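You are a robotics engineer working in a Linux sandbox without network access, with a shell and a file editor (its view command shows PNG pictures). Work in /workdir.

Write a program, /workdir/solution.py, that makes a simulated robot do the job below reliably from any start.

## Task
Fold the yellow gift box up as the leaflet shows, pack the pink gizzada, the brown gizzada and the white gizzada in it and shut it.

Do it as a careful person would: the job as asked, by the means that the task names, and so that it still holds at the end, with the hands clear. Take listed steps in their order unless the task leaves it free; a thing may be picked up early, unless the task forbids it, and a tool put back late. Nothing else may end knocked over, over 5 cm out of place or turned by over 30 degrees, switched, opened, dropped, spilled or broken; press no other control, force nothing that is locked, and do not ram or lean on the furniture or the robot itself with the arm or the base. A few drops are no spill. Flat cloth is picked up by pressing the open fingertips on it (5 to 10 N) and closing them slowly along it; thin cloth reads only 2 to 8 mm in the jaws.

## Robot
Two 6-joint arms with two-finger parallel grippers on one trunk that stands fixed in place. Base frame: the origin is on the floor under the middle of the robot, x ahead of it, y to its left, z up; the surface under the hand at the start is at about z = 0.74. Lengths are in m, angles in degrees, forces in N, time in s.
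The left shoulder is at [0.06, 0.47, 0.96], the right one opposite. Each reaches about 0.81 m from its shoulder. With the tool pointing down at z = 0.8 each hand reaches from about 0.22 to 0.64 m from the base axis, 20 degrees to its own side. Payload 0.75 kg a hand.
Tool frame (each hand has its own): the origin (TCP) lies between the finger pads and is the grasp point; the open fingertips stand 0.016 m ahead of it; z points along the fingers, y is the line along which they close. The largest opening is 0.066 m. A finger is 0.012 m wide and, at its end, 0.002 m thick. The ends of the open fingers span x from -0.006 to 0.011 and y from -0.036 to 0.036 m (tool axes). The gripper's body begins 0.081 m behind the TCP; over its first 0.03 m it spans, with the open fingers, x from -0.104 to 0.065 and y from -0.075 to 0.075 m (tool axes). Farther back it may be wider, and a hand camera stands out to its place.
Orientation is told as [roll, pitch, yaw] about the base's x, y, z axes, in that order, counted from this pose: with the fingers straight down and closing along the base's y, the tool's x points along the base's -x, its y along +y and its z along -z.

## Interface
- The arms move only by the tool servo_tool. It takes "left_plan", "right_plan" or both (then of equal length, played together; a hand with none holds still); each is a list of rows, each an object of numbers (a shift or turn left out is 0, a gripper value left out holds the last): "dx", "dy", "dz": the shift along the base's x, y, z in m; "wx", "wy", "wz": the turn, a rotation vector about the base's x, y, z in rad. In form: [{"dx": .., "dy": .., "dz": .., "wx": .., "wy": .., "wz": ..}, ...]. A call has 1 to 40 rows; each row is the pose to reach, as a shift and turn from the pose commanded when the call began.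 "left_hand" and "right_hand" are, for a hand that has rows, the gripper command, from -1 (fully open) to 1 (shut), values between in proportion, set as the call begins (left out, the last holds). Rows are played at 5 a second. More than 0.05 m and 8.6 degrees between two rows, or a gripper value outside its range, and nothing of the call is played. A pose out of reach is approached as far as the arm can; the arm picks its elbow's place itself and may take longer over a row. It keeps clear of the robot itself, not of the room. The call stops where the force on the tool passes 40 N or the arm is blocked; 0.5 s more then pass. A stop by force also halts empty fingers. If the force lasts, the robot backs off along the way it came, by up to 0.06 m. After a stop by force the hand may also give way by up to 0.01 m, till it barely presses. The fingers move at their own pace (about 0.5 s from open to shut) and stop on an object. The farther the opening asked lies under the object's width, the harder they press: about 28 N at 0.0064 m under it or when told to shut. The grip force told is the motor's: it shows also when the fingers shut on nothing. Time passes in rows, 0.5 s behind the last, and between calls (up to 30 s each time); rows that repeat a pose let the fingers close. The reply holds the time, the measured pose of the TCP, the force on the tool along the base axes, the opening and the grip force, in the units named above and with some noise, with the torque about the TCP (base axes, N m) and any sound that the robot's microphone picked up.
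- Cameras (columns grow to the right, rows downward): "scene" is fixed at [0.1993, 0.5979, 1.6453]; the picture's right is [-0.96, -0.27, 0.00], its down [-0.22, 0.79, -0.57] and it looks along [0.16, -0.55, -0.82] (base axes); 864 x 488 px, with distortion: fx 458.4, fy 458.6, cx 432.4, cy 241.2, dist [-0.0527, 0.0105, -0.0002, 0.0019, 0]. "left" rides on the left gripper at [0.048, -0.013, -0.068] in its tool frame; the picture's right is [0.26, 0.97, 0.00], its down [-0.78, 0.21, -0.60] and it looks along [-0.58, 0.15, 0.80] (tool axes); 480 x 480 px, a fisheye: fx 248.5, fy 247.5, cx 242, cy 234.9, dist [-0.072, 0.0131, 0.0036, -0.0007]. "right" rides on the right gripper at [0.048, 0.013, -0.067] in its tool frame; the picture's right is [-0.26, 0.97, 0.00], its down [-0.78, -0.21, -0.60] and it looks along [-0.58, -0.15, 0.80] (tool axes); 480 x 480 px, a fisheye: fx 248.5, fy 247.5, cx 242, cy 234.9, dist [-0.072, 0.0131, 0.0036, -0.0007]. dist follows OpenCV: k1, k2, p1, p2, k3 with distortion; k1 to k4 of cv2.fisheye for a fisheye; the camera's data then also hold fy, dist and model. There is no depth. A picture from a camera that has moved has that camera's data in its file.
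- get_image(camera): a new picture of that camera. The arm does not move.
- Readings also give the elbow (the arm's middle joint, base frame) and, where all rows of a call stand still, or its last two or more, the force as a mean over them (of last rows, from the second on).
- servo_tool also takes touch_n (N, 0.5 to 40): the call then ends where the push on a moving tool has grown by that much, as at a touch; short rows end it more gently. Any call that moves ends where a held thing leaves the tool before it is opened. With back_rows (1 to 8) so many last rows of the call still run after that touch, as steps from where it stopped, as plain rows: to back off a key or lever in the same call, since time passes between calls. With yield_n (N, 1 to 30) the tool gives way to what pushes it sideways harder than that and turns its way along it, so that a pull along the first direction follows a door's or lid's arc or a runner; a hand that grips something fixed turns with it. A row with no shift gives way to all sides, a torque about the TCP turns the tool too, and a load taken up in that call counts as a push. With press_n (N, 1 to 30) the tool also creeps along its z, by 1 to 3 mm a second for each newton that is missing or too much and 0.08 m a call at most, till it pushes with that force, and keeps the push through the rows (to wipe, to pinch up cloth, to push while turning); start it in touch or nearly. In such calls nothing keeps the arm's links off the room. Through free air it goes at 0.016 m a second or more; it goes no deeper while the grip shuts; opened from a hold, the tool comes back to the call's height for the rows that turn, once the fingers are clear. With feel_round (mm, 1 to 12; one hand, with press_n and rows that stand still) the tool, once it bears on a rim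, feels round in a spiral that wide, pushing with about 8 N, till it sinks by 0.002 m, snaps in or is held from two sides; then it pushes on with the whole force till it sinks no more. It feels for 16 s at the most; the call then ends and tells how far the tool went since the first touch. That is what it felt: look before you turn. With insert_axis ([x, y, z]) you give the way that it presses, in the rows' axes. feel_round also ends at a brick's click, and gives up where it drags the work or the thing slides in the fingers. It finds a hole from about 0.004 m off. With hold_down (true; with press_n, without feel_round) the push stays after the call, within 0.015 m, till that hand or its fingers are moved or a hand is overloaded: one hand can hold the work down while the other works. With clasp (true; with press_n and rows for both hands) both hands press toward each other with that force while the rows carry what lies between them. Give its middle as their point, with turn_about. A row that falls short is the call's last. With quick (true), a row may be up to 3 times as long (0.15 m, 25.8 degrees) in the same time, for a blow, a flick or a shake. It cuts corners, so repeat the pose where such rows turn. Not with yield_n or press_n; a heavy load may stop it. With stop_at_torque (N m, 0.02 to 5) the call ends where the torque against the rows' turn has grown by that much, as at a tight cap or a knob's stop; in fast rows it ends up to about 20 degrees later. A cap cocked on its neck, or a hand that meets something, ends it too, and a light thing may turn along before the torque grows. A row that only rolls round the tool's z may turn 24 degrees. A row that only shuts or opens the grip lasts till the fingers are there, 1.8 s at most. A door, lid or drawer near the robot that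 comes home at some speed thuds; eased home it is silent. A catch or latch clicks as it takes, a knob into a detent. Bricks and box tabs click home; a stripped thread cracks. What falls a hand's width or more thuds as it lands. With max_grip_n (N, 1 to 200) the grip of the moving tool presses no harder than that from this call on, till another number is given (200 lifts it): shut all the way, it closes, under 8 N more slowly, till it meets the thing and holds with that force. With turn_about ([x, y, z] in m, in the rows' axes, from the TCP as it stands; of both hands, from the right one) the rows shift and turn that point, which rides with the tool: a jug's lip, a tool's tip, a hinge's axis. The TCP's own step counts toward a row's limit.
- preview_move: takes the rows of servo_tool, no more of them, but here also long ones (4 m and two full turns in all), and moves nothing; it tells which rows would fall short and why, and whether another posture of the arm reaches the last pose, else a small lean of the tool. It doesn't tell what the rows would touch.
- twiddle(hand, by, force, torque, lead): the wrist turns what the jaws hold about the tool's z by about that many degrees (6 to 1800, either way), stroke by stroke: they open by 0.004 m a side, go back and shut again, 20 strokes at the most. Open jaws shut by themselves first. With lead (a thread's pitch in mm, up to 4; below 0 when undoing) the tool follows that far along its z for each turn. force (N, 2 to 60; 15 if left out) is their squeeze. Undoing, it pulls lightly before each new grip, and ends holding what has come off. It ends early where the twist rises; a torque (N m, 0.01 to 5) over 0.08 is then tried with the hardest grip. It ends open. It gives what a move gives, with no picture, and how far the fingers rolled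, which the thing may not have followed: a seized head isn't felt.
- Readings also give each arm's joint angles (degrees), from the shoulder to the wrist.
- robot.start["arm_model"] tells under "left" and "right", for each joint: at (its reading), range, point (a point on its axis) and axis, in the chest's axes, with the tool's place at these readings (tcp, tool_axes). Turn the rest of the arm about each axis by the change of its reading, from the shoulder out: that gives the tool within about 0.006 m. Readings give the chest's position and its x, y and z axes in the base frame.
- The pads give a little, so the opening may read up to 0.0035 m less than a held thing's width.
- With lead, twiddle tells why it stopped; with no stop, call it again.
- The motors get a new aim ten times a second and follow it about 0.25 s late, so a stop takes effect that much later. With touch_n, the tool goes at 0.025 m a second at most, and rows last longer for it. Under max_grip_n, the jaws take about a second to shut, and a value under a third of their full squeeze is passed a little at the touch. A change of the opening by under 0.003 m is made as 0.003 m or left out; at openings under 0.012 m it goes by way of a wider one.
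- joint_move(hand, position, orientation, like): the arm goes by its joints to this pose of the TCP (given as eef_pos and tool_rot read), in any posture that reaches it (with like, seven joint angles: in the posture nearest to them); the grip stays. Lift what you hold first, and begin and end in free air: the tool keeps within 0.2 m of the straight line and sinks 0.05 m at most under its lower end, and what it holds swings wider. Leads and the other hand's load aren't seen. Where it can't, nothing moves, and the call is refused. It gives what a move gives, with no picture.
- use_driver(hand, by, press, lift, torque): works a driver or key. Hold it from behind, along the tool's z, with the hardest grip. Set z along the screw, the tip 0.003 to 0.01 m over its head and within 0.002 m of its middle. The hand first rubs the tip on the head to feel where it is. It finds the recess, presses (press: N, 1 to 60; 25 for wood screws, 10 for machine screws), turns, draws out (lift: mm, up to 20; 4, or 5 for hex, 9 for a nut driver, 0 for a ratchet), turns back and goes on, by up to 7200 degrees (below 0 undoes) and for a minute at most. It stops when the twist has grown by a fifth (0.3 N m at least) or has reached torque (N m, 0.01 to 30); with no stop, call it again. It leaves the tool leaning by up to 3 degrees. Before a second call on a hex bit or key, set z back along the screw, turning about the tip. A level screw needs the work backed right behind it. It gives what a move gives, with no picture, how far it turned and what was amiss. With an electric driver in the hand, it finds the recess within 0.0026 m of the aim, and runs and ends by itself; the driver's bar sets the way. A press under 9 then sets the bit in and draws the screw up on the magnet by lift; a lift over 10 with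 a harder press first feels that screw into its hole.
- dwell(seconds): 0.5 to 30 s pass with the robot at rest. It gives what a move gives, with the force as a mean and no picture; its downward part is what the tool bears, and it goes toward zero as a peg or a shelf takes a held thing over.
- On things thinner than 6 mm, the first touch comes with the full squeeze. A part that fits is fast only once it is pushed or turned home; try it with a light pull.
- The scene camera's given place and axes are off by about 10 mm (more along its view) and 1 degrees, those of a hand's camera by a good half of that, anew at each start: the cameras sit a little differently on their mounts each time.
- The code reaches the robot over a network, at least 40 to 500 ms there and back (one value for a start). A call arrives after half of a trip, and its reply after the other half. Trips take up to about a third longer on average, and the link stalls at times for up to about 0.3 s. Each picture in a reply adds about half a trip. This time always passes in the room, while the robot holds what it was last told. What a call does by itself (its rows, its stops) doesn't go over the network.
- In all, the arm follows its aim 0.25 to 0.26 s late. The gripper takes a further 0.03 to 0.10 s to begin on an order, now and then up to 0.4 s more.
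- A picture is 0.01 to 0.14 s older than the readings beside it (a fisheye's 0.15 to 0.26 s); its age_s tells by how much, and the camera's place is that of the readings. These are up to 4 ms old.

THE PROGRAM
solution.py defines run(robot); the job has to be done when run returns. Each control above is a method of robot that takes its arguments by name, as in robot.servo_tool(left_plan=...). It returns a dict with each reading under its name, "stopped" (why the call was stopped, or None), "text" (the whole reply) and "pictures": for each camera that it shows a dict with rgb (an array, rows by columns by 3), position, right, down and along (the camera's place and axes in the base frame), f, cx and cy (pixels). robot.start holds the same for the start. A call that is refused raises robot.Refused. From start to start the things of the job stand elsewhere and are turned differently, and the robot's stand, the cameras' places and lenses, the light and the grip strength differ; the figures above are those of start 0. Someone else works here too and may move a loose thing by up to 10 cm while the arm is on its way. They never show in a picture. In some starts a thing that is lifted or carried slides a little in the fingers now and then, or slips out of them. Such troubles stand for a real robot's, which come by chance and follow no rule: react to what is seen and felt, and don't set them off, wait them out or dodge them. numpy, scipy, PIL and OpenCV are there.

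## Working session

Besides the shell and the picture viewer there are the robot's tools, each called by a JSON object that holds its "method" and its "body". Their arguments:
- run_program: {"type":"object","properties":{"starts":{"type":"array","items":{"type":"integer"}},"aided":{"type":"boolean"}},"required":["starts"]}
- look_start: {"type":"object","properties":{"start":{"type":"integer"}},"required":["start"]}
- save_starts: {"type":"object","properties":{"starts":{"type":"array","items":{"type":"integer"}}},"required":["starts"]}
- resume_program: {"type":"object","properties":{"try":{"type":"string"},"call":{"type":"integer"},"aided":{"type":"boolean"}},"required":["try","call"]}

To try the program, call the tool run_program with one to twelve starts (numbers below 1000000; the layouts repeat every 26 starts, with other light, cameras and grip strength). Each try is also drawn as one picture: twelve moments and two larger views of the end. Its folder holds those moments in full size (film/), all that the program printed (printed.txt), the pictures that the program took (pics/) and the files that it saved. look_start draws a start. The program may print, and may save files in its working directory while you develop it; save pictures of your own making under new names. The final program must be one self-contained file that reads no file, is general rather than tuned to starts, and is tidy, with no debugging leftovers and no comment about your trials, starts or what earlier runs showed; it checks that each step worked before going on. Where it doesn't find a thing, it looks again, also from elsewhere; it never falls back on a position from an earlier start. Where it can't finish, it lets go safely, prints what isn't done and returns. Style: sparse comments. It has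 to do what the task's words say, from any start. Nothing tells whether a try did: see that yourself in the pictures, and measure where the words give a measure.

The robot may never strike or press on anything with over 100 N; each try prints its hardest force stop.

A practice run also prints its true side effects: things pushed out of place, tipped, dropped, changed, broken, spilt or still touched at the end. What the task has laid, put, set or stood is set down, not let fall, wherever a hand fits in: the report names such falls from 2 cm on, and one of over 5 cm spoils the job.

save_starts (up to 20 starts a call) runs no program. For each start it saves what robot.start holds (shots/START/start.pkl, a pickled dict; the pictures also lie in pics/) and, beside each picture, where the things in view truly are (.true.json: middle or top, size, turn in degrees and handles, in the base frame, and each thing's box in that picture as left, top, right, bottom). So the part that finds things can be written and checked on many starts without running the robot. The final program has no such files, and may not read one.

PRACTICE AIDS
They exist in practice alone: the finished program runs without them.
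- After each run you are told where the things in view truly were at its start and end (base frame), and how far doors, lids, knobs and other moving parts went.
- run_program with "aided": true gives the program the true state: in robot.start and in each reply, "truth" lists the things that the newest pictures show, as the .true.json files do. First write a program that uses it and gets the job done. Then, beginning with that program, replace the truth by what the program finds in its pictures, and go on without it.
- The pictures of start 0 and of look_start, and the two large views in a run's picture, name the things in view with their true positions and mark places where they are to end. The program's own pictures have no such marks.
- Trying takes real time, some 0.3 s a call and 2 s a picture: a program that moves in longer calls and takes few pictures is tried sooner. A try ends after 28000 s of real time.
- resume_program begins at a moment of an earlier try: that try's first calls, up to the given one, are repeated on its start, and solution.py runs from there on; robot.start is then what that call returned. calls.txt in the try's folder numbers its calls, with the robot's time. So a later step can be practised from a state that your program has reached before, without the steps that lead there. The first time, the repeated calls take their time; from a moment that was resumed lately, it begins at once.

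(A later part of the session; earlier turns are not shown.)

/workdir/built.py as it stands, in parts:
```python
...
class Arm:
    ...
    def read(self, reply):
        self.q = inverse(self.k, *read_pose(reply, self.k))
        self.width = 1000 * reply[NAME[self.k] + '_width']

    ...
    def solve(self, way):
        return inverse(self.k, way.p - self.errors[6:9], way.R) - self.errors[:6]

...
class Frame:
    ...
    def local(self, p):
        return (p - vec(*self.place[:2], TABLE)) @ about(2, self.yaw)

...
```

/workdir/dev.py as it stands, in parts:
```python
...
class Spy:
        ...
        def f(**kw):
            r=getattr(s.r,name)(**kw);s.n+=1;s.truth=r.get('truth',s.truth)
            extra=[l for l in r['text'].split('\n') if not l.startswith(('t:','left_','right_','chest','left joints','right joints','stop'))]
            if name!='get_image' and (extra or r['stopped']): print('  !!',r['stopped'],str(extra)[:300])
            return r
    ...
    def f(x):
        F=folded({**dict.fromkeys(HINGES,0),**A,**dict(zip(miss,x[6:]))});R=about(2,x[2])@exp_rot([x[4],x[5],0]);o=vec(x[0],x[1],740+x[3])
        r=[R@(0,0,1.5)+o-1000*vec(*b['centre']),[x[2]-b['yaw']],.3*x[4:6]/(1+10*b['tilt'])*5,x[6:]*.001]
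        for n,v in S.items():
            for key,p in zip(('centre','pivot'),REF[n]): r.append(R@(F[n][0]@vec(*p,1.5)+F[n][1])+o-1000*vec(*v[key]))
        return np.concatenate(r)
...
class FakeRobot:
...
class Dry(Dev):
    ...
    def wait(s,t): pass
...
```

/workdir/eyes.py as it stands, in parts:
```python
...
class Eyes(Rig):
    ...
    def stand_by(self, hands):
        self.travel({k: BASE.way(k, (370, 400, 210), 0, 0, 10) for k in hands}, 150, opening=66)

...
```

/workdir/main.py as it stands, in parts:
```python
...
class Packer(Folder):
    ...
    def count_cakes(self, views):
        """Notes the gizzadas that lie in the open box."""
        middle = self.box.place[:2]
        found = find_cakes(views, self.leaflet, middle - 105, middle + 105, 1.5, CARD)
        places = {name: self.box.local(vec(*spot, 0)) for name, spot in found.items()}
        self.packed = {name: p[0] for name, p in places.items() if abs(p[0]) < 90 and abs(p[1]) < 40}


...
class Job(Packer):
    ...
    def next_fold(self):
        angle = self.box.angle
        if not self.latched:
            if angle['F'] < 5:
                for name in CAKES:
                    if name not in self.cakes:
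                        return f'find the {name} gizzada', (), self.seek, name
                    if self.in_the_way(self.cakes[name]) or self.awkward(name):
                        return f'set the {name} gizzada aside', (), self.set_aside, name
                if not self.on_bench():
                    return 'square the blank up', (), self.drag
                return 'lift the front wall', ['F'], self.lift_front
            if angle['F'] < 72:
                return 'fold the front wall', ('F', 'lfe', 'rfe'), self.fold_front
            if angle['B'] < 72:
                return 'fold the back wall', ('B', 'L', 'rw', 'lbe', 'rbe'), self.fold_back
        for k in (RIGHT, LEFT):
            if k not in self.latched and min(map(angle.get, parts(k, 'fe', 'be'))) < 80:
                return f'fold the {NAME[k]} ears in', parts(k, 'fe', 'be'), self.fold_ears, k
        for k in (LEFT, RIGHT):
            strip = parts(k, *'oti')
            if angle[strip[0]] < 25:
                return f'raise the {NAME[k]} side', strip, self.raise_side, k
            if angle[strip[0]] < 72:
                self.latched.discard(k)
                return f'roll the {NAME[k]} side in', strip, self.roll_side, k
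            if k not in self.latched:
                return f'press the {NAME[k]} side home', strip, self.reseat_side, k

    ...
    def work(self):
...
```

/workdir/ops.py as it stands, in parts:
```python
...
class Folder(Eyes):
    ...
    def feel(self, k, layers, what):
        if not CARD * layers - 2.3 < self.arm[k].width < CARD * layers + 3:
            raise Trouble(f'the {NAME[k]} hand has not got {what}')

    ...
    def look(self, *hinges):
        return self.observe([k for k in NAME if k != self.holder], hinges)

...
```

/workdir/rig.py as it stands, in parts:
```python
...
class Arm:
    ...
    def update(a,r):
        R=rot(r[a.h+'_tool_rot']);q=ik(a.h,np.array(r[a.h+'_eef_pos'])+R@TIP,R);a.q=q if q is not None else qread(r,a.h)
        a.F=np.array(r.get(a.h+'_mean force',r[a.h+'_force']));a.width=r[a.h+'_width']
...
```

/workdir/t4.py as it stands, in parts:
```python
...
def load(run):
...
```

```bash
cd /workdir && python3 - <<'EOF'
def sub(f,a,b):
    s=open(f).read();assert a in s,(f,a);open(f,'w').write(s.replace(a,b,1))
sub('main.py',"if angle['F'] < 5:","if angle['F'] < 8:")
sub('ops.py',"""        if not CARD * layers - 2.3 < self.arm[k].width < CARD * layers + 3:
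            raise""","""        if self.arm[k].width > CARD * layers + 1:
            self.wait(1)
        if not CARD * layers - 2.3 < self.arm[k].width < CARD * layers + 3:
            raise""")
EOF
cat > t13.py <<'EOF'
import sys
from dev import *
W={}
class M(Dry):
    verbose=False
    def move(s,*a,**kw):
        for k,arm in s.arm.items():
            def mg(w,k=k,arm=arm):
                q=arm.solve(w);m=np.minimum(q-LIMITS[0],LIMITS[1]-q);key=(s.task,NAME[k][0])
                if m.min()<W.get(key,(99,))[0]: W[key]=(m.min().round(),m.argmin()+1,q.round(),s.box.local(w.p).round(),s.bench)
                return 1
            arm.margin=mg
        try: super().move(*a,**kw)
        finally:
            for arm in s.arm.values(): del arm.margin
for bench,dy,dyaw in ((352,0,0),(372,10,4),(345,-10,-4),(410,0,0),(430,-10,4),(425,10,-4)):
    r=FakeRobot();r.start=pickle.load(open('/workdir/shots/22/start.pkl','rb'));j=M(r)
    j.__dict__.update(packed={},bench=min(max(352,bench-10),410),edge=190,left=450,right=-500,cakes=dict(pink=vec(450,345),brown=vec(290,345),white=vec(450,-345)),leaflet=np.linspace((720,-200),(720,200),40))
    j.station=max(395,j.bench);j.on_bench=lambda:True
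    j.box.place=vec(bench,dy,-90+dyaw);j.stand_by(NAME);j.look()
    j.attempt=lambda h,f,*a:(f(*a),j.look(),j.count_cakes(0) if len(j.latched)==2 else 0)
    j.work()
for k,v in W.items():
    if v[0]<16: print(k,*v)
EOF
python3 t13.py
```

```text
   hover {-1: np.float64(1.6), 1: np.float64(1.6)} {-1: np.float64(2.4967250065645796), 1: np.float64(2.4967250065645796)}
   short 0.0 [  0.   0. -14.]
   hover {-1: np.float64(1.6), 1: np.float64(1.6)} {-1: np.float64(2.496725006564481), 1: np.float64(2.4967250065645796)}
   short 0.0 [  0.   0. -14.]
   hover {-1: np.float64(1.6), 1: np.float64(1.6)} {-1: np.float64(2.4967250065647777), 1: np.float64(2.496725006564481)}
   short 0.0 [  0.   0. -14.]
   hover {-1: np.float64(1.6), 1: np.float64(1.6)} {-1: np.float64(2.4967250065647777), 1: np.float64(2.4967250065647777)}
   short 0.0 [  0.   0. -14.]
   hover {-1: np.float64(1.6), 1: np.float64(1.6)} {-1: np.float64(2.4967250065646787), 1: np.float64(2.4967250065645796)}
   short 0.0 [  0.   0. -14.]
   hover {-1: np.float64(1.6), 1: np.float64(1.6)} {-1: np.float64(2.4967250065646787), 1: np.float64(2.4967250065646787)}
   short 0.0 [  0.   0. -14.]
('lift the front wall', 'l') 10.0 5 [ 58.  30. 114.  29.  16. -60.] [-72. -72.   4.] 352
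('lift the front wall', 'r') 7.0 5 [ 60.  29. 117.  25.  13. -50.] [ 72. -72.   4.] 352
('fold the front wall', 'r') 10.0 5 [  58.   31.  117.  109.   16. -134.] [ 19. -74.  26.] 352
('fold the back wall', 'l') 11.0 2 [ 47.  58.  45.  15.  62. -48.] [ 6. 43. 54.] 410
('fold the back wall', 'r') 10.0 6 [ 20.  59.  63.  60.  56. 165.] [ 99. 163.  29.] 410
('fold the right ears in', 'r') 5.0 6 [  25.   31.  139.  109.   53. -170.] [ 175. -104.   26.] 352
('fold the left ears in', 'l') 7.0 6 [  29.   32.  138.  112.   51. -168.] [-175. -104.   26.] 352
('raise the left side', 'l') 9.0 6 [  36.   26.  118.   26.   21. -166.] [-201.   -5.   22.] 352
('raise the right side', 'r') 3.0 6 [  34.   25.  120.   30.   20. -172.] [198.  -5.  18.] 352
('pack the brown gizzada', 'l') 10.0 2 [  61.   59.   53.  -20.   60. -110.] [44.  3.  9.] 410
('pack the white gizzada', 'r') 11.0 2 [  61.   58.   55.  -20.   59. -110.] [0. 3. 9.] 410
('fold the left wing', 'r') 5.0 2 [  49.   64.   11.    9.   86. -129.] [-30.  56. 170.] 410
('shut the lid', 'r') 15.0 2 [ 42.  54.  60.  44.  64. -97.] [ 1. -8. 60.] 410
```

```bash
cd /workdir && ls && wc -l core.py blank.py sight.py eyes.py ops.py main.py dev.py && cat core.py
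```

```text
__pycache__
blank.py
build.py
built.py
cal_061.pkl
cal_062_start5.pkl
cal_062_start8.pkl
cam.py
core.py
d.sh
dev.py
devsol.py
eyes.py
fit22.pkl
geo.py
kin.py
lib.py
m.png
main.py
mont.py
old
ops.py
p.sh
pics
q.sh
r.sh
rig.py
runs
s.sh
shots
sight.py
solution.py
start0
t1.py
t10.py
t11.py
t12.py
t13.py
t2.py
t3.py
t4.py
t5.py
t6.py
t7.py
t8.py
t9.py
tab.py
vis.py
  286 core.py
   86 blank.py
  338 sight.py
  120 eyes.py
  428 ops.py
  303 main.py
  184 dev.py
 1745 total
from collections import Counter, namedtuple
from contextlib import suppress

import cv2
import numpy as np
from scipy.optimize import least_squares
from scipy.spatial import cKDTree
from scipy.spatial.transform import Rotation

LEFT, RIGHT = -1, 1
NAME = {LEFT: 'left', RIGHT: 'right'}
TABLE = 740.
ZERO = np.zeros(3)


class Trouble(Exception):
    pass


class Slipped(Trouble):
    pass


# ---------------------------------------------------------------- geometry (mm, degrees, N)

def vec(*v):
    return np.array(v, float)


def norm(v):
    return np.linalg.norm(v, axis=-1)


def sin(a):
    return np.sin(np.radians(a))


def cos(a):
    return np.cos(np.radians(a))


def wrap(a):
    return (a + 180) % 360 - 180


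def about(axis, a):
    c, s, i, j = cos(a), sin(a), (axis + 1) % 3, (axis + 2) % 3
    R = np.eye(3)
    R[i, i], R[i, j], R[j, i], R[j, j] = c, -s, s, c
    return R


def exp_rot(v):
    return Rotation.from_rotvec(np.radians(v)).as_matrix()


def log_rot(R):
    return np.degrees(Rotation.from_matrix(R).as_rotvec())


# ---------------------------------------------------------------- arms

DOWN = np.diag([-1., 1, -1])
FLANGE = np.array([[0, 0, 1.], [0, 1, 0], [-1, 0, 0]])
TIP, MOUNT = vec(2.5, 0, 16), vec(44.8, 12.8, -83.2)
UPPER, FORE, HAND = vec(60, 0, 300), 300., 199.7
LIMITS = np.array([[-175, -100, 4, -175, 6, -175], [175, 69, 175, 175, 124, 175]])
STIFFNESS = np.radians([80, 230, 200, 40, 70, 20]) * 1000
SAG = vec(0, .155, .15, .4, .4, 0)
FRICTION, FRICTION_BY_LOAD = vec(.27, .17, .44, .18, .17, .25), vec(0, .068, 0, 0, 0, 0)

# a pose of the fingertips, with the force and moment that they are to exert there
Way = namedtuple('Way', 'p R force moment', defaults=(ZERO, ZERO))


def shoulder(k):
    return vec(60, -470 * k, 960)


def chain(k, q):
    p, R, axes, joints = shoulder(k), np.eye(3), [], []
    links = (ZERO, UPPER, (FORE, 0, 0), ZERO, ZERO, (HAND, 0, 0))
    for axis, sign, angle, link in zip((2, 1, 1, 0, 1, 0), (k, 1, 1, k, 1, k), q - vec(0, 0, 90, 0, 0, 0), links):
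        axes.append(R[:, axis] * sign)
        joints.append(p)
        R = R @ about(axis, sign * angle)
        p = p + R @ link
    R = R @ FLANGE
    return p + R @ TIP, R, np.array(axes), np.array(joints)


def inverse(k, p, R):
    w = p - R @ TIP - HAND * R[:, 2] - shoulder(k)
    r, d, upper = norm(w[:2]), norm(w), norm(UPPER)
    bend = np.arccos(np.clip((upper ** 2 + d * d - FORE ** 2) / (2 * upper * d), -1, 1))
    u = np.pi / 2 - np.arctan2(w[2], r) - bend
    swing, dip = np.degrees([np.arctan2(w[1], w[0]), np.arctan2(upper * np.cos(u) - w[2], r - upper * np.sin(u))])
    lift = np.degrees(u - np.arctan2(UPPER[0], UPPER[2]))
    M = (about(2, swing) @ about(1, dip)).T @ R @ FLANGE.T
    a, b, c = np.degrees([np.arctan2(M[1, 0], -M[2, 0]), np.arccos(np.clip(M[0, 0], -1, 1)), np.arctan2(M[0, 1], M[0, 2])])
    return vec(k * swing, lift, dip - lift + 90, k * a, b, k * c)


def gravity_load(R, axes, joints):
    fore = (joints[3] - joints[2]) / FORE
    mass = vec(0, .8, .32, .41, .12, .75)
    centre = np.array([joints[0], joints[1] + .65 * (joints[2] - joints[1]), joints[2] + 100 * fore,
                       joints[2] + 250 * fore, joints[3] + 40 * R[:, 2], joints[3] + R @ (-12, 0, 110)])
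    lever = np.array([mass[j:] @ (centre[j:] - joints[j]) for j in range(6)])
    return (np.cross(lever, (0, 0, -9.81e-3)) * axes).sum(1)


def read_pose(reply, k):
    R = Rotation.from_euler('xyz', reply[NAME[k] + '_tool_rot'], degrees=True).as_matrix() @ DOWN
    return 1000 * vec(*reply[NAME[k] + '_eef_pos']) + R @ TIP, R


def true_pose(k, q, errors):
    """Pose of the fingertips at joint readings q; errors: 6 joint zeros, 3 of the base, 6 of the camera's mount."""
    p, R = chain(k, q + errors[:6])[:2]
    return p + errors[6:9], R


def picture_axes(picture):
    return Rotation.from_matrix(np.column_stack([picture[axis] for axis in ('right', 'down', 'along')])).as_matrix()


class Arm:
    droop = trim = np.zeros(6)

    def __init__(self, k, reply):
        self.k, self.errors = k, np.zeros(15)
        self.lens = read_pose(reply, k)[1].T @ picture_axes(reply['pictures'][NAME[k]])
        self.read(reply)
        self.forget()

    def read(self, reply):
        self.q = inverse(self.k, *read_pose(reply, self.k))
        self.width = 1000 * reply[NAME[self.k] + '_width']

    def forget(self):
        self.goal, self.heading, self.synchronised = self.q, np.zeros(6), False
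        self.command = self.aim(self.pose())

    def pose(self):
        return Way(*true_pose(self.k, self.q, self.errors))

    def camera(self, q, errors):
        p, R = true_pose(self.k, q, errors)
        return p + R @ (MOUNT * (1, self.k, 1) + errors[9:12]), R @ exp_rot(errors[12:]) @ self.lens

    def fingertip(self, finger):
        """Lowest corner of a fingertip; finger is 1 or -1 along the closing line, mirrored for the left hand."""
        p, R = self.pose()[:2]
        return p + R @ (-6 * np.sign(R[2, 0]), self.k * finger * self.width / 2, 0)

    def target(self):
        return Way(*true_pose(self.k, self.goal, self.errors), *self.load)

    def solve(self, way):
        return inverse(self.k, way.p - self.errors[6:9], way.R) - self.errors[:6]

    def margin(self, way):
        q = self.solve(way)
        return np.minimum(q - LIMITS[0], LIMITS[1] - q).min()

    def prepare(self, way, firm):
        """Unless the hand is to press on something, joints that have stuck off their goal set out from where they are."""
        self.trim = np.clip(self.trim + .7 * (self.goal - self.q), -2, 2) * firm
        if norm(way.force) < 1 and not firm:
            self.goal = np.where(abs(self.q - self.goal) > .2, self.q, self.goal)

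    def aim(self, way):
        """The pose to command so that the soft joints come to rest at way and exert its force."""
        q = self.solve(way)
        self.heading = np.clip(self.heading + (q - self.goal) / .1, -1, 1)
        self.goal, self.load = q, way[2:]
        p, R, axes, joints = chain(self.k, q)
        weight = gravity_load(R, axes, joints)
        torque = np.cross(axes, p - joints) @ way.force + axes @ way.moment
        slack = self.heading * (FRICTION + FRICTION_BY_LOAD * abs(weight))
        return chain(self.k, q + slack + self.droop + self.trim - SAG * weight + torque / STIFFNESS)[:2]

    def swing(self, a, b):
        """Ways along the line from a to b, turned as by even motion of the joints, which keeps the wrist in range."""
        qa, qb = self.solve(a), self.solve(b)
        steps = np.linspace(0, 1, 3 + int(abs(qb - qa).max() / 12))[1:]
        return [Way(a.p + (b.p - a.p) * t, true_pose(self.k, qa + (qb - qa) * t, self.errors)[1]) for t in steps]


def between(a, b, t):
    mix = lambda u, v: u + (v - u) * t
    return Way(mix(a.p, b.p), exp_rot(log_rot(b.R @ a.R.T) * t) @ a.R, mix(a.force, b.force), mix(a.moment, b.moment))


class Rig:
    def __init__(self, robot):
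        self.robot, self.reply = robot, robot.start
        self.arm = {k: Arm(k, robot.start) for k in NAME}
        self.clicks = 0

    def call(self, control, **arguments):
        try:
            self.reply = getattr(self.robot, control)(**arguments)
        except self.robot.Refused as refusal:
            raise Trouble(f'a move was refused ({refusal})') from None
        self.clicks += 'click' in self.reply['text']
        for arm in self.arm.values():
            arm.read(self.reply)

    def synchronise(self, hands):
        """Rows count from the commanded pose, which is known exactly only after an absolute move."""
        for k in hands:
            arm = self.arm[k]
            if not arm.synchronised:
                now, arm.goal = arm.pose(), arm.q
                p, R = arm.aim(Way(now.p + (0, 0, 5), now.R))
                rpy = Rotation.from_matrix(R @ DOWN).as_euler('xyz', degrees=True)
                self.call('joint_move', hand=NAME[k], position=list((p - R @ TIP) / 1000), orientation=list(rpy))
                arm.command, arm.synchronised = (p, R), True

    def move(self, paths, speed=120, turn=35, rest=0, opening=None, grip=None, firm=()):
        """Plays each hand's way or list of ways; opening (mm) goes to all the hands that move, or by hand.

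        The hands in firm make up for what they fell short by in their last move."""
        legs, ends = {}, {}
        for k, path in paths.items():
            legs[k] = [self.arm[k].target()] + (path if isinstance(path, list) else [path])
            ends[k] = np.cumsum([0] + [max(norm(b.p - a.p) / speed, norm(log_rot(b.R @ a.R.T)) / turn,
                                           norm(b.force - a.force) / 25, 1e-3) for a, b in zip(legs[k], legs[k][1:])])
        n = int(np.ceil(5 * max(t[-1] for t in ends.values())))
        ways = {}
        for k, leg in legs.items():
            at = np.interp(np.linspace(0, ends[k][-1], n + 1)[1:-1], ends[k], range(len(leg)))
            ways[k] = [between(leg[int(t)], leg[int(t) + 1], t % 1) for t in at] + leg[-1:]
        for k in ways:
            if min(map(self.arm[k].margin, ways[k])) <= 0:
                raise Trouble(f'the {NAME[k]} hand cannot reach there')
        for k in ways:
            self.arm[k].prepare(ways[k][0], k in firm)
        rows = {k: [self.arm[k].aim(w) for w in ways[k] + ways[k][-1:] * rest] for k in ways}
        rows = self.refine(rows)
        options = {} if grip is None else {'max_grip_n': grip}
        if opening is not None:
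            for k, width in (opening if isinstance(opening, dict) else dict.fromkeys(rows, opening)).items():
                options[NAME[k] + '_hand'] = float(np.clip(1 - width / 33, -1, 1))
        for i in range(0, max(map(len, rows.values())), 40):
            self.play({k: x[i:i + 40] for k, x in rows.items()}, dict(options))

    def refine(self, rows):
        """Splits the steps that are too long for one row."""
        steps = {k: [Way(*pose) for pose in [self.arm[k].command] + rows[k]] for k in rows}
        steps = {k: list(zip(w, w[1:])) for k, w in steps.items()}
        parts = np.max([[1 + int(max(norm(log_rot(b.R @ a.R.T)) / 8.3, norm(b.p - a.p) / 46)) for a, b in s]
                        for s in steps.values()], axis=0)
        return {k: [between(a, b, (i + 1) / n)[:2] for (a, b), n in zip(s, parts) for i in range(n)] for k, s in steps.items()}

    def play(self, rows, options):
        for k, poses in rows.items():
            p0, R0 = self.arm[k].command
            steps = [np.r_[(p - R @ TIP - p0 + R0 @ TIP) / 1000, np.radians(log_rot(R @ R0.T))] for p, R in poses]
            options[NAME[k] + '_plan'] = [dict(zip(('dx', 'dy', 'dz', 'wx', 'wy', 'wz'), s.tolist())) for s in steps]
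        self.call('servo_tool', **options)
        for k, poses in rows.items():
            self.arm[k].command = poses[-1]
        if self.reply['stopped'] or 'out of reach' in self.reply['text']:
            for arm in self.arm.values():
                arm.forget()
            why = self.reply['stopped'] or 'out of reach'
            raise (Slipped if 'left the tool' in why else Trouble)(f'a move was cut short ({why})')

    def travel(self, goals, over, opening=None):
        """Goes up to a height over the table, across, and down to each hand's way."""
        paths = {}
        for k, goal in goals.items():
            a, b = (Way(vec(*w.p[:2], max(w.p[2], TABLE + over)), w.R) for w in (self.arm[k].target(), goal))
            paths[k] = [a] + self.arm[k].swing(a, b) + [goal]
        self.move(paths, speed=150, turn=36, opening=opening, grip=None if opening is None else 200)
        for arm in map(self.arm.get, goals):
            arm.droop = arm.droop + .3 * np.clip(arm.goal - arm.q, -.5, .5) * (SAG > 0)

    def jaws(self, hands, opening, grip=None, rest=3):
        self.move({k: self.arm[k].target() for k in hands}, opening=opening, grip=grip, rest=rest)

    def wait(self, seconds):
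        self.call('dwell', seconds=seconds)
```

```bash
cd /workdir && cat ops.py
```

```text
from eyes import *

def parts(k, *names):
    return [NAME[k][0] + name for name in names]


SWEEP = (29, 13), (20, 25), (6, 31), (-10, 31), (-22, 27)


class Folder(Eyes):
    def __init__(self, robot):
        super().__init__(robot)
        self.holder, self.latched = None, set()

    def raise_hands(self, hands, by, opening=None):
        ways = {k: self.arm[k].target() for k in hands}
        self.move({k: [Way(w.p, w.R), Way(w.p + (0, 0, by), w.R)] for k, w in ways.items()}, opening=opening)

    def feel(self, k, layers, what):
        if self.arm[k].width > CARD * layers + 1:
            self.wait(1)
        if not CARD * layers - 2.3 < self.arm[k].width < CARD * layers + 3:
            raise Trouble(f'the {NAME[k]} hand has not got {what}')

    def pin(self, k, x, y, force, tilt, lean, facing=0, over=30):
        way = lambda z, f=0: self.box.way(k, (x, y, z), facing, tilt, lean, force=(0, 0, -f))
        self.travel({k: way(30)}, over, opening=0)
        self.move({k: [way(12), way(CARD), way(CARD, force)]}, speed=40, rest=1)

    def pry(self, hands, x, y, facing, lean, grip, end=-28):
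        """Bends up a flat flap: one fingertip holds the blank down at x, y while the other lifts the flap's edge."""
        level = dict.fromkeys(hands, .8)

        def ways(z, tilt, width=66, press=0):
            return {k: self.box.way(k, (x, y, z), facing, level[k] + tilt, lean, -width / 2, (0, 0, -press)) for k in hands}

        def arc(tilts, press=12):
            return {k: [ways(2, t, np.interp(t, (-30, 0), (55, 59)), press)[k] for t in tilts] for k in hands}

        self.travel(ways(14, 4), 50, opening=66)
        self.move({k: [ways(5, 4)[k], ways(5, 4, press=7)[k]] for k in hands}, speed=25, rest=2)
        table = {k: self.arm[k].fingertip(1)[2] for k in hands}
        for _ in range(3):
            self.move(ways(2, 0, press=12), rest=2)
            hover = {k: self.arm[k].fingertip(1)[2] - table[k] for k in hands}
            for k in hands:
                level[k] += (hover[k] + .35) / 1.15 if hover[k] > .3 else -1
            print('   hover', {k: round(h, 1) for k, h in hover.items()}, level)
            if min(hover.values()) > .3:
                break
            level.update({k: level[k] - (h + .35) / 1.15 for k, h in hover.items() if h > .3})
        self.move(ways(2, 0, press=12))
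        self.move(ways(2, 0, 59, 12), opening=44, grip=grip, rest=5)
        self.note('grip')
        self.move(arc((-1, -2.5)), turn=4)
        self.move(arc(np.linspace(-4, end, 5)), turn=18)
        self.note('lift')
        held = min(self.arm[k].width for k in hands) > 48
        if held:
            self.wait(4)
        self.move(arc((-20, -12), 8), turn=25)
        self.move(ways(35, 0), opening=66, speed=60)
        self.note('free')
        return held

    def lift_front(self):
        self.pry(NAME, 78, -39, 0, 22, 13)
        self.box.angle['F'] = 9

    def bear_down(self, k, most=26):
        """Presses harder till the fingertips are down at their way."""
        for _ in range(3):
            way = self.arm[k].target()
            short = self.arm[k].pose().p[2] - way.p[2]
            print('   short', round(short, 1), way.force.round())
            if short < .8 or way.force[2] <= -most:
                break
            self.move({k: way._replace(force=vec(*way.force[:2], max(way.force[2] - 2 * short, -most)))}, rest=2)

    def fold_front(self):
        def way(a, r, deep=0, force=ZERO):
            p = (24, -WALL_Y - r * cos(a) - CARD / 2 * sin(a), CARD / 2 * (1 - cos(a)) + r * sin(a) - deep)
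            return self.box.way(RIGHT, p, 0, 3, 40, 33, force)
        start = self.box.angle['F']
        deep = min(WALL * sin(start) - 2, 9)
        self.travel({RIGHT: way(0, 55, -20)}, 0)
        self.pin(LEFT, 6, 12, 22, 0, 40)
        self.move({RIGHT: [way(0, 55, -2), way(start, WALL, deep)]}, speed=40)
        up = [way(a, WALL, deep, (0, np.interp(a, (30, 90), (8, 6)), 4 * cos(a))) for a in np.linspace(start, 90, 8)]
        over = [way(a, WALL - deep, 0, np.interp(a, (130, 153), (7, 14)) * vec(0, .7 * sin(a), cos(a))) for a in np.linspace(100, 153, 6)]
        self.move({LEFT: self.arm[LEFT].target()._replace(force=self.box.way(LEFT, ZERO, force=(0, -3, -22)).force)})
        self.move({RIGHT: up + over}, speed=40)
        self.note('down')
        self.wait(6)
        self.note('dwell')
        self.move({RIGHT: [way(a, WALL - deep) for a in (150, 130, 110, 90, 70)] + [way(70, 80)]}, speed=50)
        self.raise_hands([LEFT], 60)
        self.park([RIGHT])
        self.box.angle.update(F=90, lfe=-35, rfe=-35)
        self.note('free')

    def park(self, hands, over=90):
        self.travel({k: self.box.way(k, (190, -45, 100), 0, 0, 15) for k in hands}, over)

    def hold(self, k, lift=0, tip=0, press=0, up=0):
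        """The way of a hand that has the front wall between its pads; tip leans the wall outward."""
        return self.box.way(k, (42, -WALL_Y - (14 + up) * sin(tip), (14 + up) * cos(tip) + CARD / 2 + lift), 0, tip, self.lean, force=(0, 0, -press))

    def clamp(self, k, x, y, lean=32):
        """Takes the front wall, slides the box to x, y, square to the robot, and holds it down."""
        tip = np.clip(90 - self.box.angle['F'], -5, 6)
        if self.holder == k and norm(self.box.place[:2] - (x, y)) < 10:
            return
        if self.holder != k:
            self.unclamp()
            self.lean, self.holder = lean, k
            self.travel({k: self.hold(k, 0, tip, up=46)}, 70, opening=44)
            self.move({k: self.hold(k, 0, tip)}, speed=60)
            self.jaws([k], 0, grip=25, rest=4)
            self.note('clamped')
            self.feel(k, 1, 'the front wall')
        self.box.place = vec(x, y, -90)
        self.move({k: [self.hold(k, 0, tip), self.hold(k, press=10)]}, speed=40, turn=15, rest=2)
        self.note('placed')
        self.look()

    def unclamp(self, park=True):
        k, self.holder = self.holder, None
        if k:
            self.move({k: self.hold(k)}, speed=40)
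            self.jaws([k], 36)
            self.move({k: self.hold(k, up=55)})
            if park:
                self.park([k])

    def look(self, *hinges):
        return self.observe([k for k in NAME if k != self.holder], hinges)

    def fold_back(self):
        """Hoists the front to get a finger under the wing, and swings the lid over by that, the back wall with it."""
        self.clamp(LEFT, self.bench, -20, 10)
        box = self.box

        def scoop(x, z, width=30):
            return box.way(RIGHT, (x, 163, z), 90, 50, 0, width / 2)

        def carry(a, press=0, bend=1):
            wing, bearing = np.interp(a, (10, 40, 70, 110, 148), (38, 22, 8, 0, -12)), np.interp(a, (10, 70), (0, 25))
            force = 3.2 * bend * vec(0, -sin(a), cos(a)) - press * vec(0, cos(a), sin(a))
            return box.grasp(RIGHT, 'rw', 116, 163, bearing, force=force, B=a, L=6 * bend * min(a / 30, 1), rw=wing)

        def push(a, z=-1, press=0):
            return box.way(LEFT, box.point('B', (0, WALL_Y + 40, z), B=a), 0, 0, 20, force=(0, 0, -press))
        tip = min(90 - box.angle['F'], 3)
        self.travel({RIGHT: scoop(185, 14, 66)}, 50, opening=66)
        self.move({LEFT: self.hold(LEFT, 25, tip + 10)}, rest=2)
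        self.note('hoisted')
        self.move({RIGHT: [scoop(170, 4, 66), scoop(120, 4, 66)]}, speed=50)
        self.note('under')
        self.unclamp(park=False)
        self.pin(LEFT, 0, 6, 18, 22, 10, over=70)
        self.note('pinned')
        self.move({RIGHT: scoop(124, 14)}, opening=30, speed=30)
        self.move({RIGHT: carry(8, bend=0)}, opening=0, grip=25, speed=30, rest=3)
        self.note('grip')
        self.feel(RIGHT, 1, 'the wing')
        self.move({RIGHT: [carry(a) for a in np.linspace(20, 86, 6)] + [carry(86, 14)]}, speed=60)
        self.note('up')
        self.move({LEFT: [box.way(LEFT, p, 0, 22, 10) for p in ((0, 6, CARD), (0, -5, 70), (200, -30, 90))]})
        self.note('unpinned')
        self.move({RIGHT: [carry(a, np.interp(a, (90, 130), (14, 5))) for a in np.linspace(95, 138, 5)]}, speed=60)
        self.note('over')
        self.travel({LEFT: push(138, -30)}, 130)
        self.move({LEFT: [push(138, -3), push(146, press=8), push(156, press=14)]}, speed=25)
        self.move({RIGHT: carry(148, bend=0)})
        self.note('pushed')
        self.bear_down(LEFT, 30)
        self.note('down')
        self.wait(8)
        self.note('dwell')
        self.move({LEFT: [push(145), push(138, -20)]}, speed=40)
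        self.park([LEFT], 130)
        self.move({RIGHT: [carry(a, bend=0) for a in (130, 110, 90)]}, speed=60)
        self.jaws([RIGHT], 30)
        w = self.arm[RIGHT].target()
        self.move({RIGHT: Way(w.p - 50 * w.R[:, 2], w.R)})
        self.park([RIGHT])
        box.angle.update(B=87, rw=3, lbe=-27, rbe=-27)
        self.note('free')

    def fold_ear(self, k, side):
        """Sweeps an ear round with one finger and pinches it flat against its wall."""
        def way(u, v, width=0):
            return self.box.way(k, (EAR_X + u, side * (WALL_Y - v), 26), 0, 0, 56, side * width / 2, corner=False)
        self.travel({k: way(70, -52)}, 0, opening=0)
        self.move({k: [way(46 * cos(a) - 16, 46 * sin(a) - 12) for a in (-60, -40, -20, 0)]}, speed=70)
        self.note('swept')
        self.move({k: [way(u, v, 50) for u, v in ((29, 13), (20, 25), (6, 31), (-10, 31), (-22, 27))]}, opening=50, speed=45)
        self.note('round')
        self.jaws([k], 0, grip=20, rest=15)
        self.note('pinched')
        self.feel(k, 2, 'the ear')
        self.jaws([k], 56)
        self.note('open')
        self.move({k: way(75, 2)}, speed=80)
        self.note('free')

    def fold_ears(self, k):
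        self.clamp(-k, self.station, -10)
        self.travel({k: self.box.way(k, (215, -60, 75), 0, 0, 45)}, 0)
        for side, ear in zip((-1, 1), parts(k, 'fe', 'be')):
            if self.box.angle[ear] < 80:
                self.fold_ear(k, side)
                self.box.angle[ear] = 96
        self.park([k])

    def raise_side(self, k):
        """Hoists the box to get a finger under the end of the side strip, and stands the strip up."""
        self.clamp(-k, self.station, -10)
        box = self.box

        def hand(p, force=ZERO):
            return box.way(k, p, 90, 18, -9, 33, force, corner=False)

        def lift(a, more=0):
            bend = np.clip(a / 3, 0, 5) + more / 2
            edge = box.point('ri', (211, -5, 0), ro=a, rt=bend, ri=bend)
            total = a + 2 * bend
            slope, deep = max(total, 72), np.interp(total, (45, 85), (14, 15))
            along, normal = vec(cos(total), 0, sin(total)), vec(-sin(total), 0, cos(total))
            force = 1.5 * normal - np.interp(total, (40, 65), (4, 0)) * along
            return hand(edge - deep * vec(cos(slope), 0, sin(slope)), force)

        self.travel({k: hand((232, -5, 12))}, 40, opening=66)
        self.move({-k: self.hold(-k, 20, 4)}, rest=2)
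        self.note('hoisted')
        self.move({k: [hand((225, -5, 2)), hand((206, -5, 2), (-3, 0, 0))]}, speed=30)
        self.note('under')
        self.move({-k: [self.hold(-k), self.hold(-k, press=12)], k: [lift(8), lift(10)]}, speed=20)
        self.note('lowered')
        for a in ((15, 22), (30, 45), (60, 75, 90)):
            self.move({k: [lift(x) for x in a]}, speed=40)
            self.note(f'lift {a[-1]:.0f}')
        self.move({k: [lift(90, more) for more in (15, 30, 45)]}, speed=50)
        self.note('over')
        self.move({k: [hand(p) for p in ((110, -5, 95), (165, -5, 85), (190, -5, 100))]})
        box.angle.update(zip(parts(k, *'oti'), (45, 14, 2)))
        self.note('free')

    def roll_side(self, k):
        """Rolls the side strip over the ears with one finger, the other following outside the wall."""
        self.clamp(-k, self.station, -10)
        box, clicks = self.box, self.clicks
        outer, top, inner = map(box.angle.get, parts(k, *'oti'))

        def hand(p, tilt=15, width=48, force=ZERO):
            return box.way(k, p, 90, tilt, -9, -width / 2, force, corner=False)

        def face(a, z=-1):
            return box.point('ri', (197, -5, z), ro=a, rt=top, ri=inner)

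        def roll(total):
            rt = np.interp(total, (90, 140, 200, 245, 270), (0, 36, 90, 90, 72))
            p = box.point('ri', (np.interp(total, (205, 240), (197, 203)), -5, -1), ro=90, rt=rt, ri=total - 90 - rt)
            tilt = np.interp(total, (140, 160, 185, 215, 240), (15, 22, 20, 0, -15))
            width = min((110 - p[0]) * cos(tilt) - ((51 if tilt < 0 else p[2]) - p[2]) * sin(tilt), 48) if total > 170 else 48
            return hand(p, tilt, width, 4.5 * vec(-max(sin(total), 0), 0, cos(total))), width

        start = face(outer, -18)
        self.move({k: [hand(vec(start[0] + 5, -5, 110)), hand(start)]}, opening=48)
        self.move({k: [hand(face(a)) for a in np.linspace(outer, 90, 4)] + [roll(a)[0] for a in (140, 160, 170)]}, speed=50)
        self.note('upright')
        for total in (185, 200, 215, 226, 236, 245, 252, 260, 270):
            way, width = roll(total)
            try:
                self.move({k: way}, opening=width, speed=60, grip=200)
            except Slipped:
                self.move({k: way}, opening=width, speed=60)
            self.note(f'roll {total}')
        self.seat_side(k, clicks)

    def pinch_side(self, k, z, press=0):
        return self.box.way(k, (105, -5, z), 90, -3, -9, force=(0, 0, -press), corner=False)

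    def seat_side(self, k, clicks):
        """Pinches the double wall and presses it down till its tab clicks into the floor."""
        self.jaws([k], 0, grip=9, rest=5)
        self.note('squeeze')
        self.move({k: self.pinch_side(k, 17)}, rest=2, turn=15)
        self.note('level')
        for z, press in ((16, 10), (13, 18), (10, 24), (7, 28)):
            self.move({k: self.pinch_side(k, z, press)}, rest=3)
            self.note('down')
            if self.clicks > clicks:
                self.latched.add(k)
                break
        self.move({k: self.pinch_side(k, 12)})
        self.jaws([k], 44)
        self.raise_hands([k], 65)
        self.park([k])
        self.box.angle.update(zip(parts(k, 'o', 't', 'i', 'fe', 'be'), (90, 80, 99, 90, 90)))
        self.note('free')

    def reseat_side(self, k):
        self.clamp(-k, self.station, -10)
        self.travel({k: self.pinch_side(k, 75)}, 0, opening=44)
        self.move({k: self.pinch_side(k, 17)}, speed=60)
        self.seat_side(k, self.clicks)

    def fold_tuck(self, k, end=138):
        """One hand holds the lid by its side, the other rolls the flap over by its edge."""
        box = self.box

        def way(flap, force=0, up=0):
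            p = box.point('T', (30, np.interp(flap, (45, 95), (241.5, 237)), 0), T=flap) + (0, 0, up + max(flap - 90, 0) / 10)
            slant = np.interp(flap, (0, 10, 30, 80, 140), (0, 7, 2, -5, -42))
            return box.way(k, p, 90, 20, 0, force=force * vec(0, -sin(slant), -cos(slant)), corner=False)

        def steady(x, force=ZERO):
            p = box.point('L', (x, WALL_Y + WALL + 60 + (x - 80) * .27, CARD / 2))
            return box.way(-k, p, 0, 0, 75, force=force, corner=False)
        flap = box.angle['T']
        self.travel({-k: steady(165)}, 0, opening=44)
        self.move({-k: steady(80)}, speed=80)
        self.jaws([-k], 0, grip=200, rest=4)
        self.note('steadied')
        self.feel(-k, 1, 'the lid')
        self.travel({k: way(flap, 0, 18)}, 215, opening=0)
        self.move({k: [way(flap), way(flap, 12)]}, speed=30, rest=1)
        self.note('on')
        for a in (8, 16, 30, 50, 70, 95, 115, end, end):
            box.angle['T'] = a
            back = np.interp(a, (8, 30, 90, 135), (4, 3.5, 3, -3))
            self.move({k: way(a, np.interp(a, (16, 30, 60), (13, 9, 6.5))), -k: steady(80, vec(0, back, -3))},
                      speed=25, firm=NAME if a > 120 else ())
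            self.note(f'tuck {a}')
        self.wait(5)
        self.note('dwell')
        self.move({k: [way(a, force) for a, force in ((120, 4), (100, 2), (80, 0))] + [way(80, 0, 30)], -k: steady(80)}, speed=50)
        box.angle['T'] = 80
        self.jaws([-k], 30)
        self.move({-k: steady(170)}, speed=80)
        self.note('free')

    def ridge(self, k, x, ahead=0, up=0, force=ZERO, **angles):
        """A way with the shut fingertips on the crease between the lid and the tuck flap."""
        p = self.box.point('L', (x, WALL_Y + WALL + LID, CARD / 2), **angles) + (0, -ahead, up + CARD / 2)
        return self.box.way(k, p, 90, 20, -5, force=force, corner=False)

    def fold_wing(self, k):
        box = self.box

        def way(u, v, width=0, force=0):
            a = np.degrees(np.arctan2(max(v, 0), u))
            p = box.point('L', (WING_X + u, WALL_Y + WALL + 48, CARD / 2 + v))
            return box.way(k, p, 0, 0, 70, width / 2, force * vec(-sin(a), -cos(a), 0), corner=False)
        self.travel({-k: self.ridge(-k, -30, 3, 20)}, 170, opening=0)
        self.move({-k: [self.ridge(-k, -30, 3), self.ridge(-k, -30, 3, 0, (0, 0, -16))]}, speed=30, rest=1)
        self.note('pinned')
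        self.travel({k: way(80, -28)}, 0, opening=0)
        self.move({k: [way(26, -28), way(26, -12)]}, speed=70)
        self.note('behind')
        for u, v in SWEEP:
            self.move({k: way(.85 * u, .88 * v, 50, 2)}, opening=50, speed=45)
            self.note('sweep')
        self.move({k: way(-22, 27, 50)}, opening=0, grip=20, rest=5)
        self.note('pinched')
        self.wait(1.8)
        self.note('dwell')
        self.feel(k, 2, 'the wing')
        self.move({k: way(-22, 18)}, opening=66, grip=200, rest=2)
        self.note('open')
        self.move({k: way(80, 18)}, speed=80)
        box.angle.update(zip(parts(k, 'w'), [96]))
        self.raise_hands([-k], 25)
        self.park([-k], 175)
        self.park([k], 0)
        self.note('free')

    def shut(self, k):
        """One hand starts the lid by its crease, then steers the tuck flap behind the front wall as the other presses."""
        box = self.box

        def carry(a):
            return self.ridge(-k, 55, 0, 0, (0, -np.interp(a, (0, 30), (2, 0)), -np.interp(a, (0, 15, 45), (12, 9, 3))), L=a)

        def press(a, force=3, up=0):
            p = box.point('L', (5, WALL_Y + WALL + 60, 0), L=a) + (0, 0, up)
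            return box.way(k, p, 30, 0, 40, force=force * vec(0, -.5, -1))

        def steer(a, flap, force=0, off=0):
            p = box.point('T', (0, WALL_Y + WALL + LID + np.interp(a, (58, 70), (31, 20)), -1), L=a, T=flap)
            return box.way(-k, p + off * vec(1, -.2, .7), -65, 10, 56, force=(0, force, 0), corner=False)
        start = box.angle['L']
        self.park(NAME, 0)
        if start < 40:
            self.travel({-k: self.ridge(-k, 55, 0, 20)}, 170, opening=0)
            self.move({-k: [self.ridge(-k, 55), carry(start)]}, speed=30, rest=1)
            self.note('on')
            self.move({-k: [carry(a) for a in (8, 15, 30, 46) if a > start]}, speed=40)
            box.angle['L'] = 46
            self.note('lid 46')
        self.travel({k: press(46, 0, 25)}, 130, opening=0)
        self.move({k: [press(46, 0), press(48, 2.5)]}, speed=30, rest=1)
        self.note('pressed')
        if start < 40:
            self.move({-k: self.ridge(-k, 100, 25, 30, L=46)})
        self.note('handed')
        self.travel({-k: steer(48, 68, 0, 40)}, 0, opening=0)
        self.move({-k: steer(48, 68)}, speed=60)
        self.note('before')
        for a, flap, force in ((48, 95, 2), (50, 110, 3.5), (55, 111, 3.5), (60, 111, 3.5), (65, 110, 4), (70, 109, 5), (73, 108, 5)):
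            box.angle['L'] = a
            self.move({k: press(a), -k: steer(a, flap, force)}, speed=25, firm=NAME)
            self.note(f'lid {a}')
        self.move({-k: [steer(73, 85), steer(73, 85, 0, 60)]})
        self.note('alone')
        self.park([-k], 0)
        for a, force in ((80, 6), (86, 8), (91, 10), (91, 16)):
            box.angle['L'] = a
            self.move({k: press(a, force)}, speed=30, rest=1)
            self.note(f'lid {a}')
        self.wait(6)
        self.note('press')
        self.move({k: [press(90, 0), press(90, 0, 20)]}, speed=30)
        self.note('lifted')
        self.raise_hands([k], 60)
        self.note('free')
```

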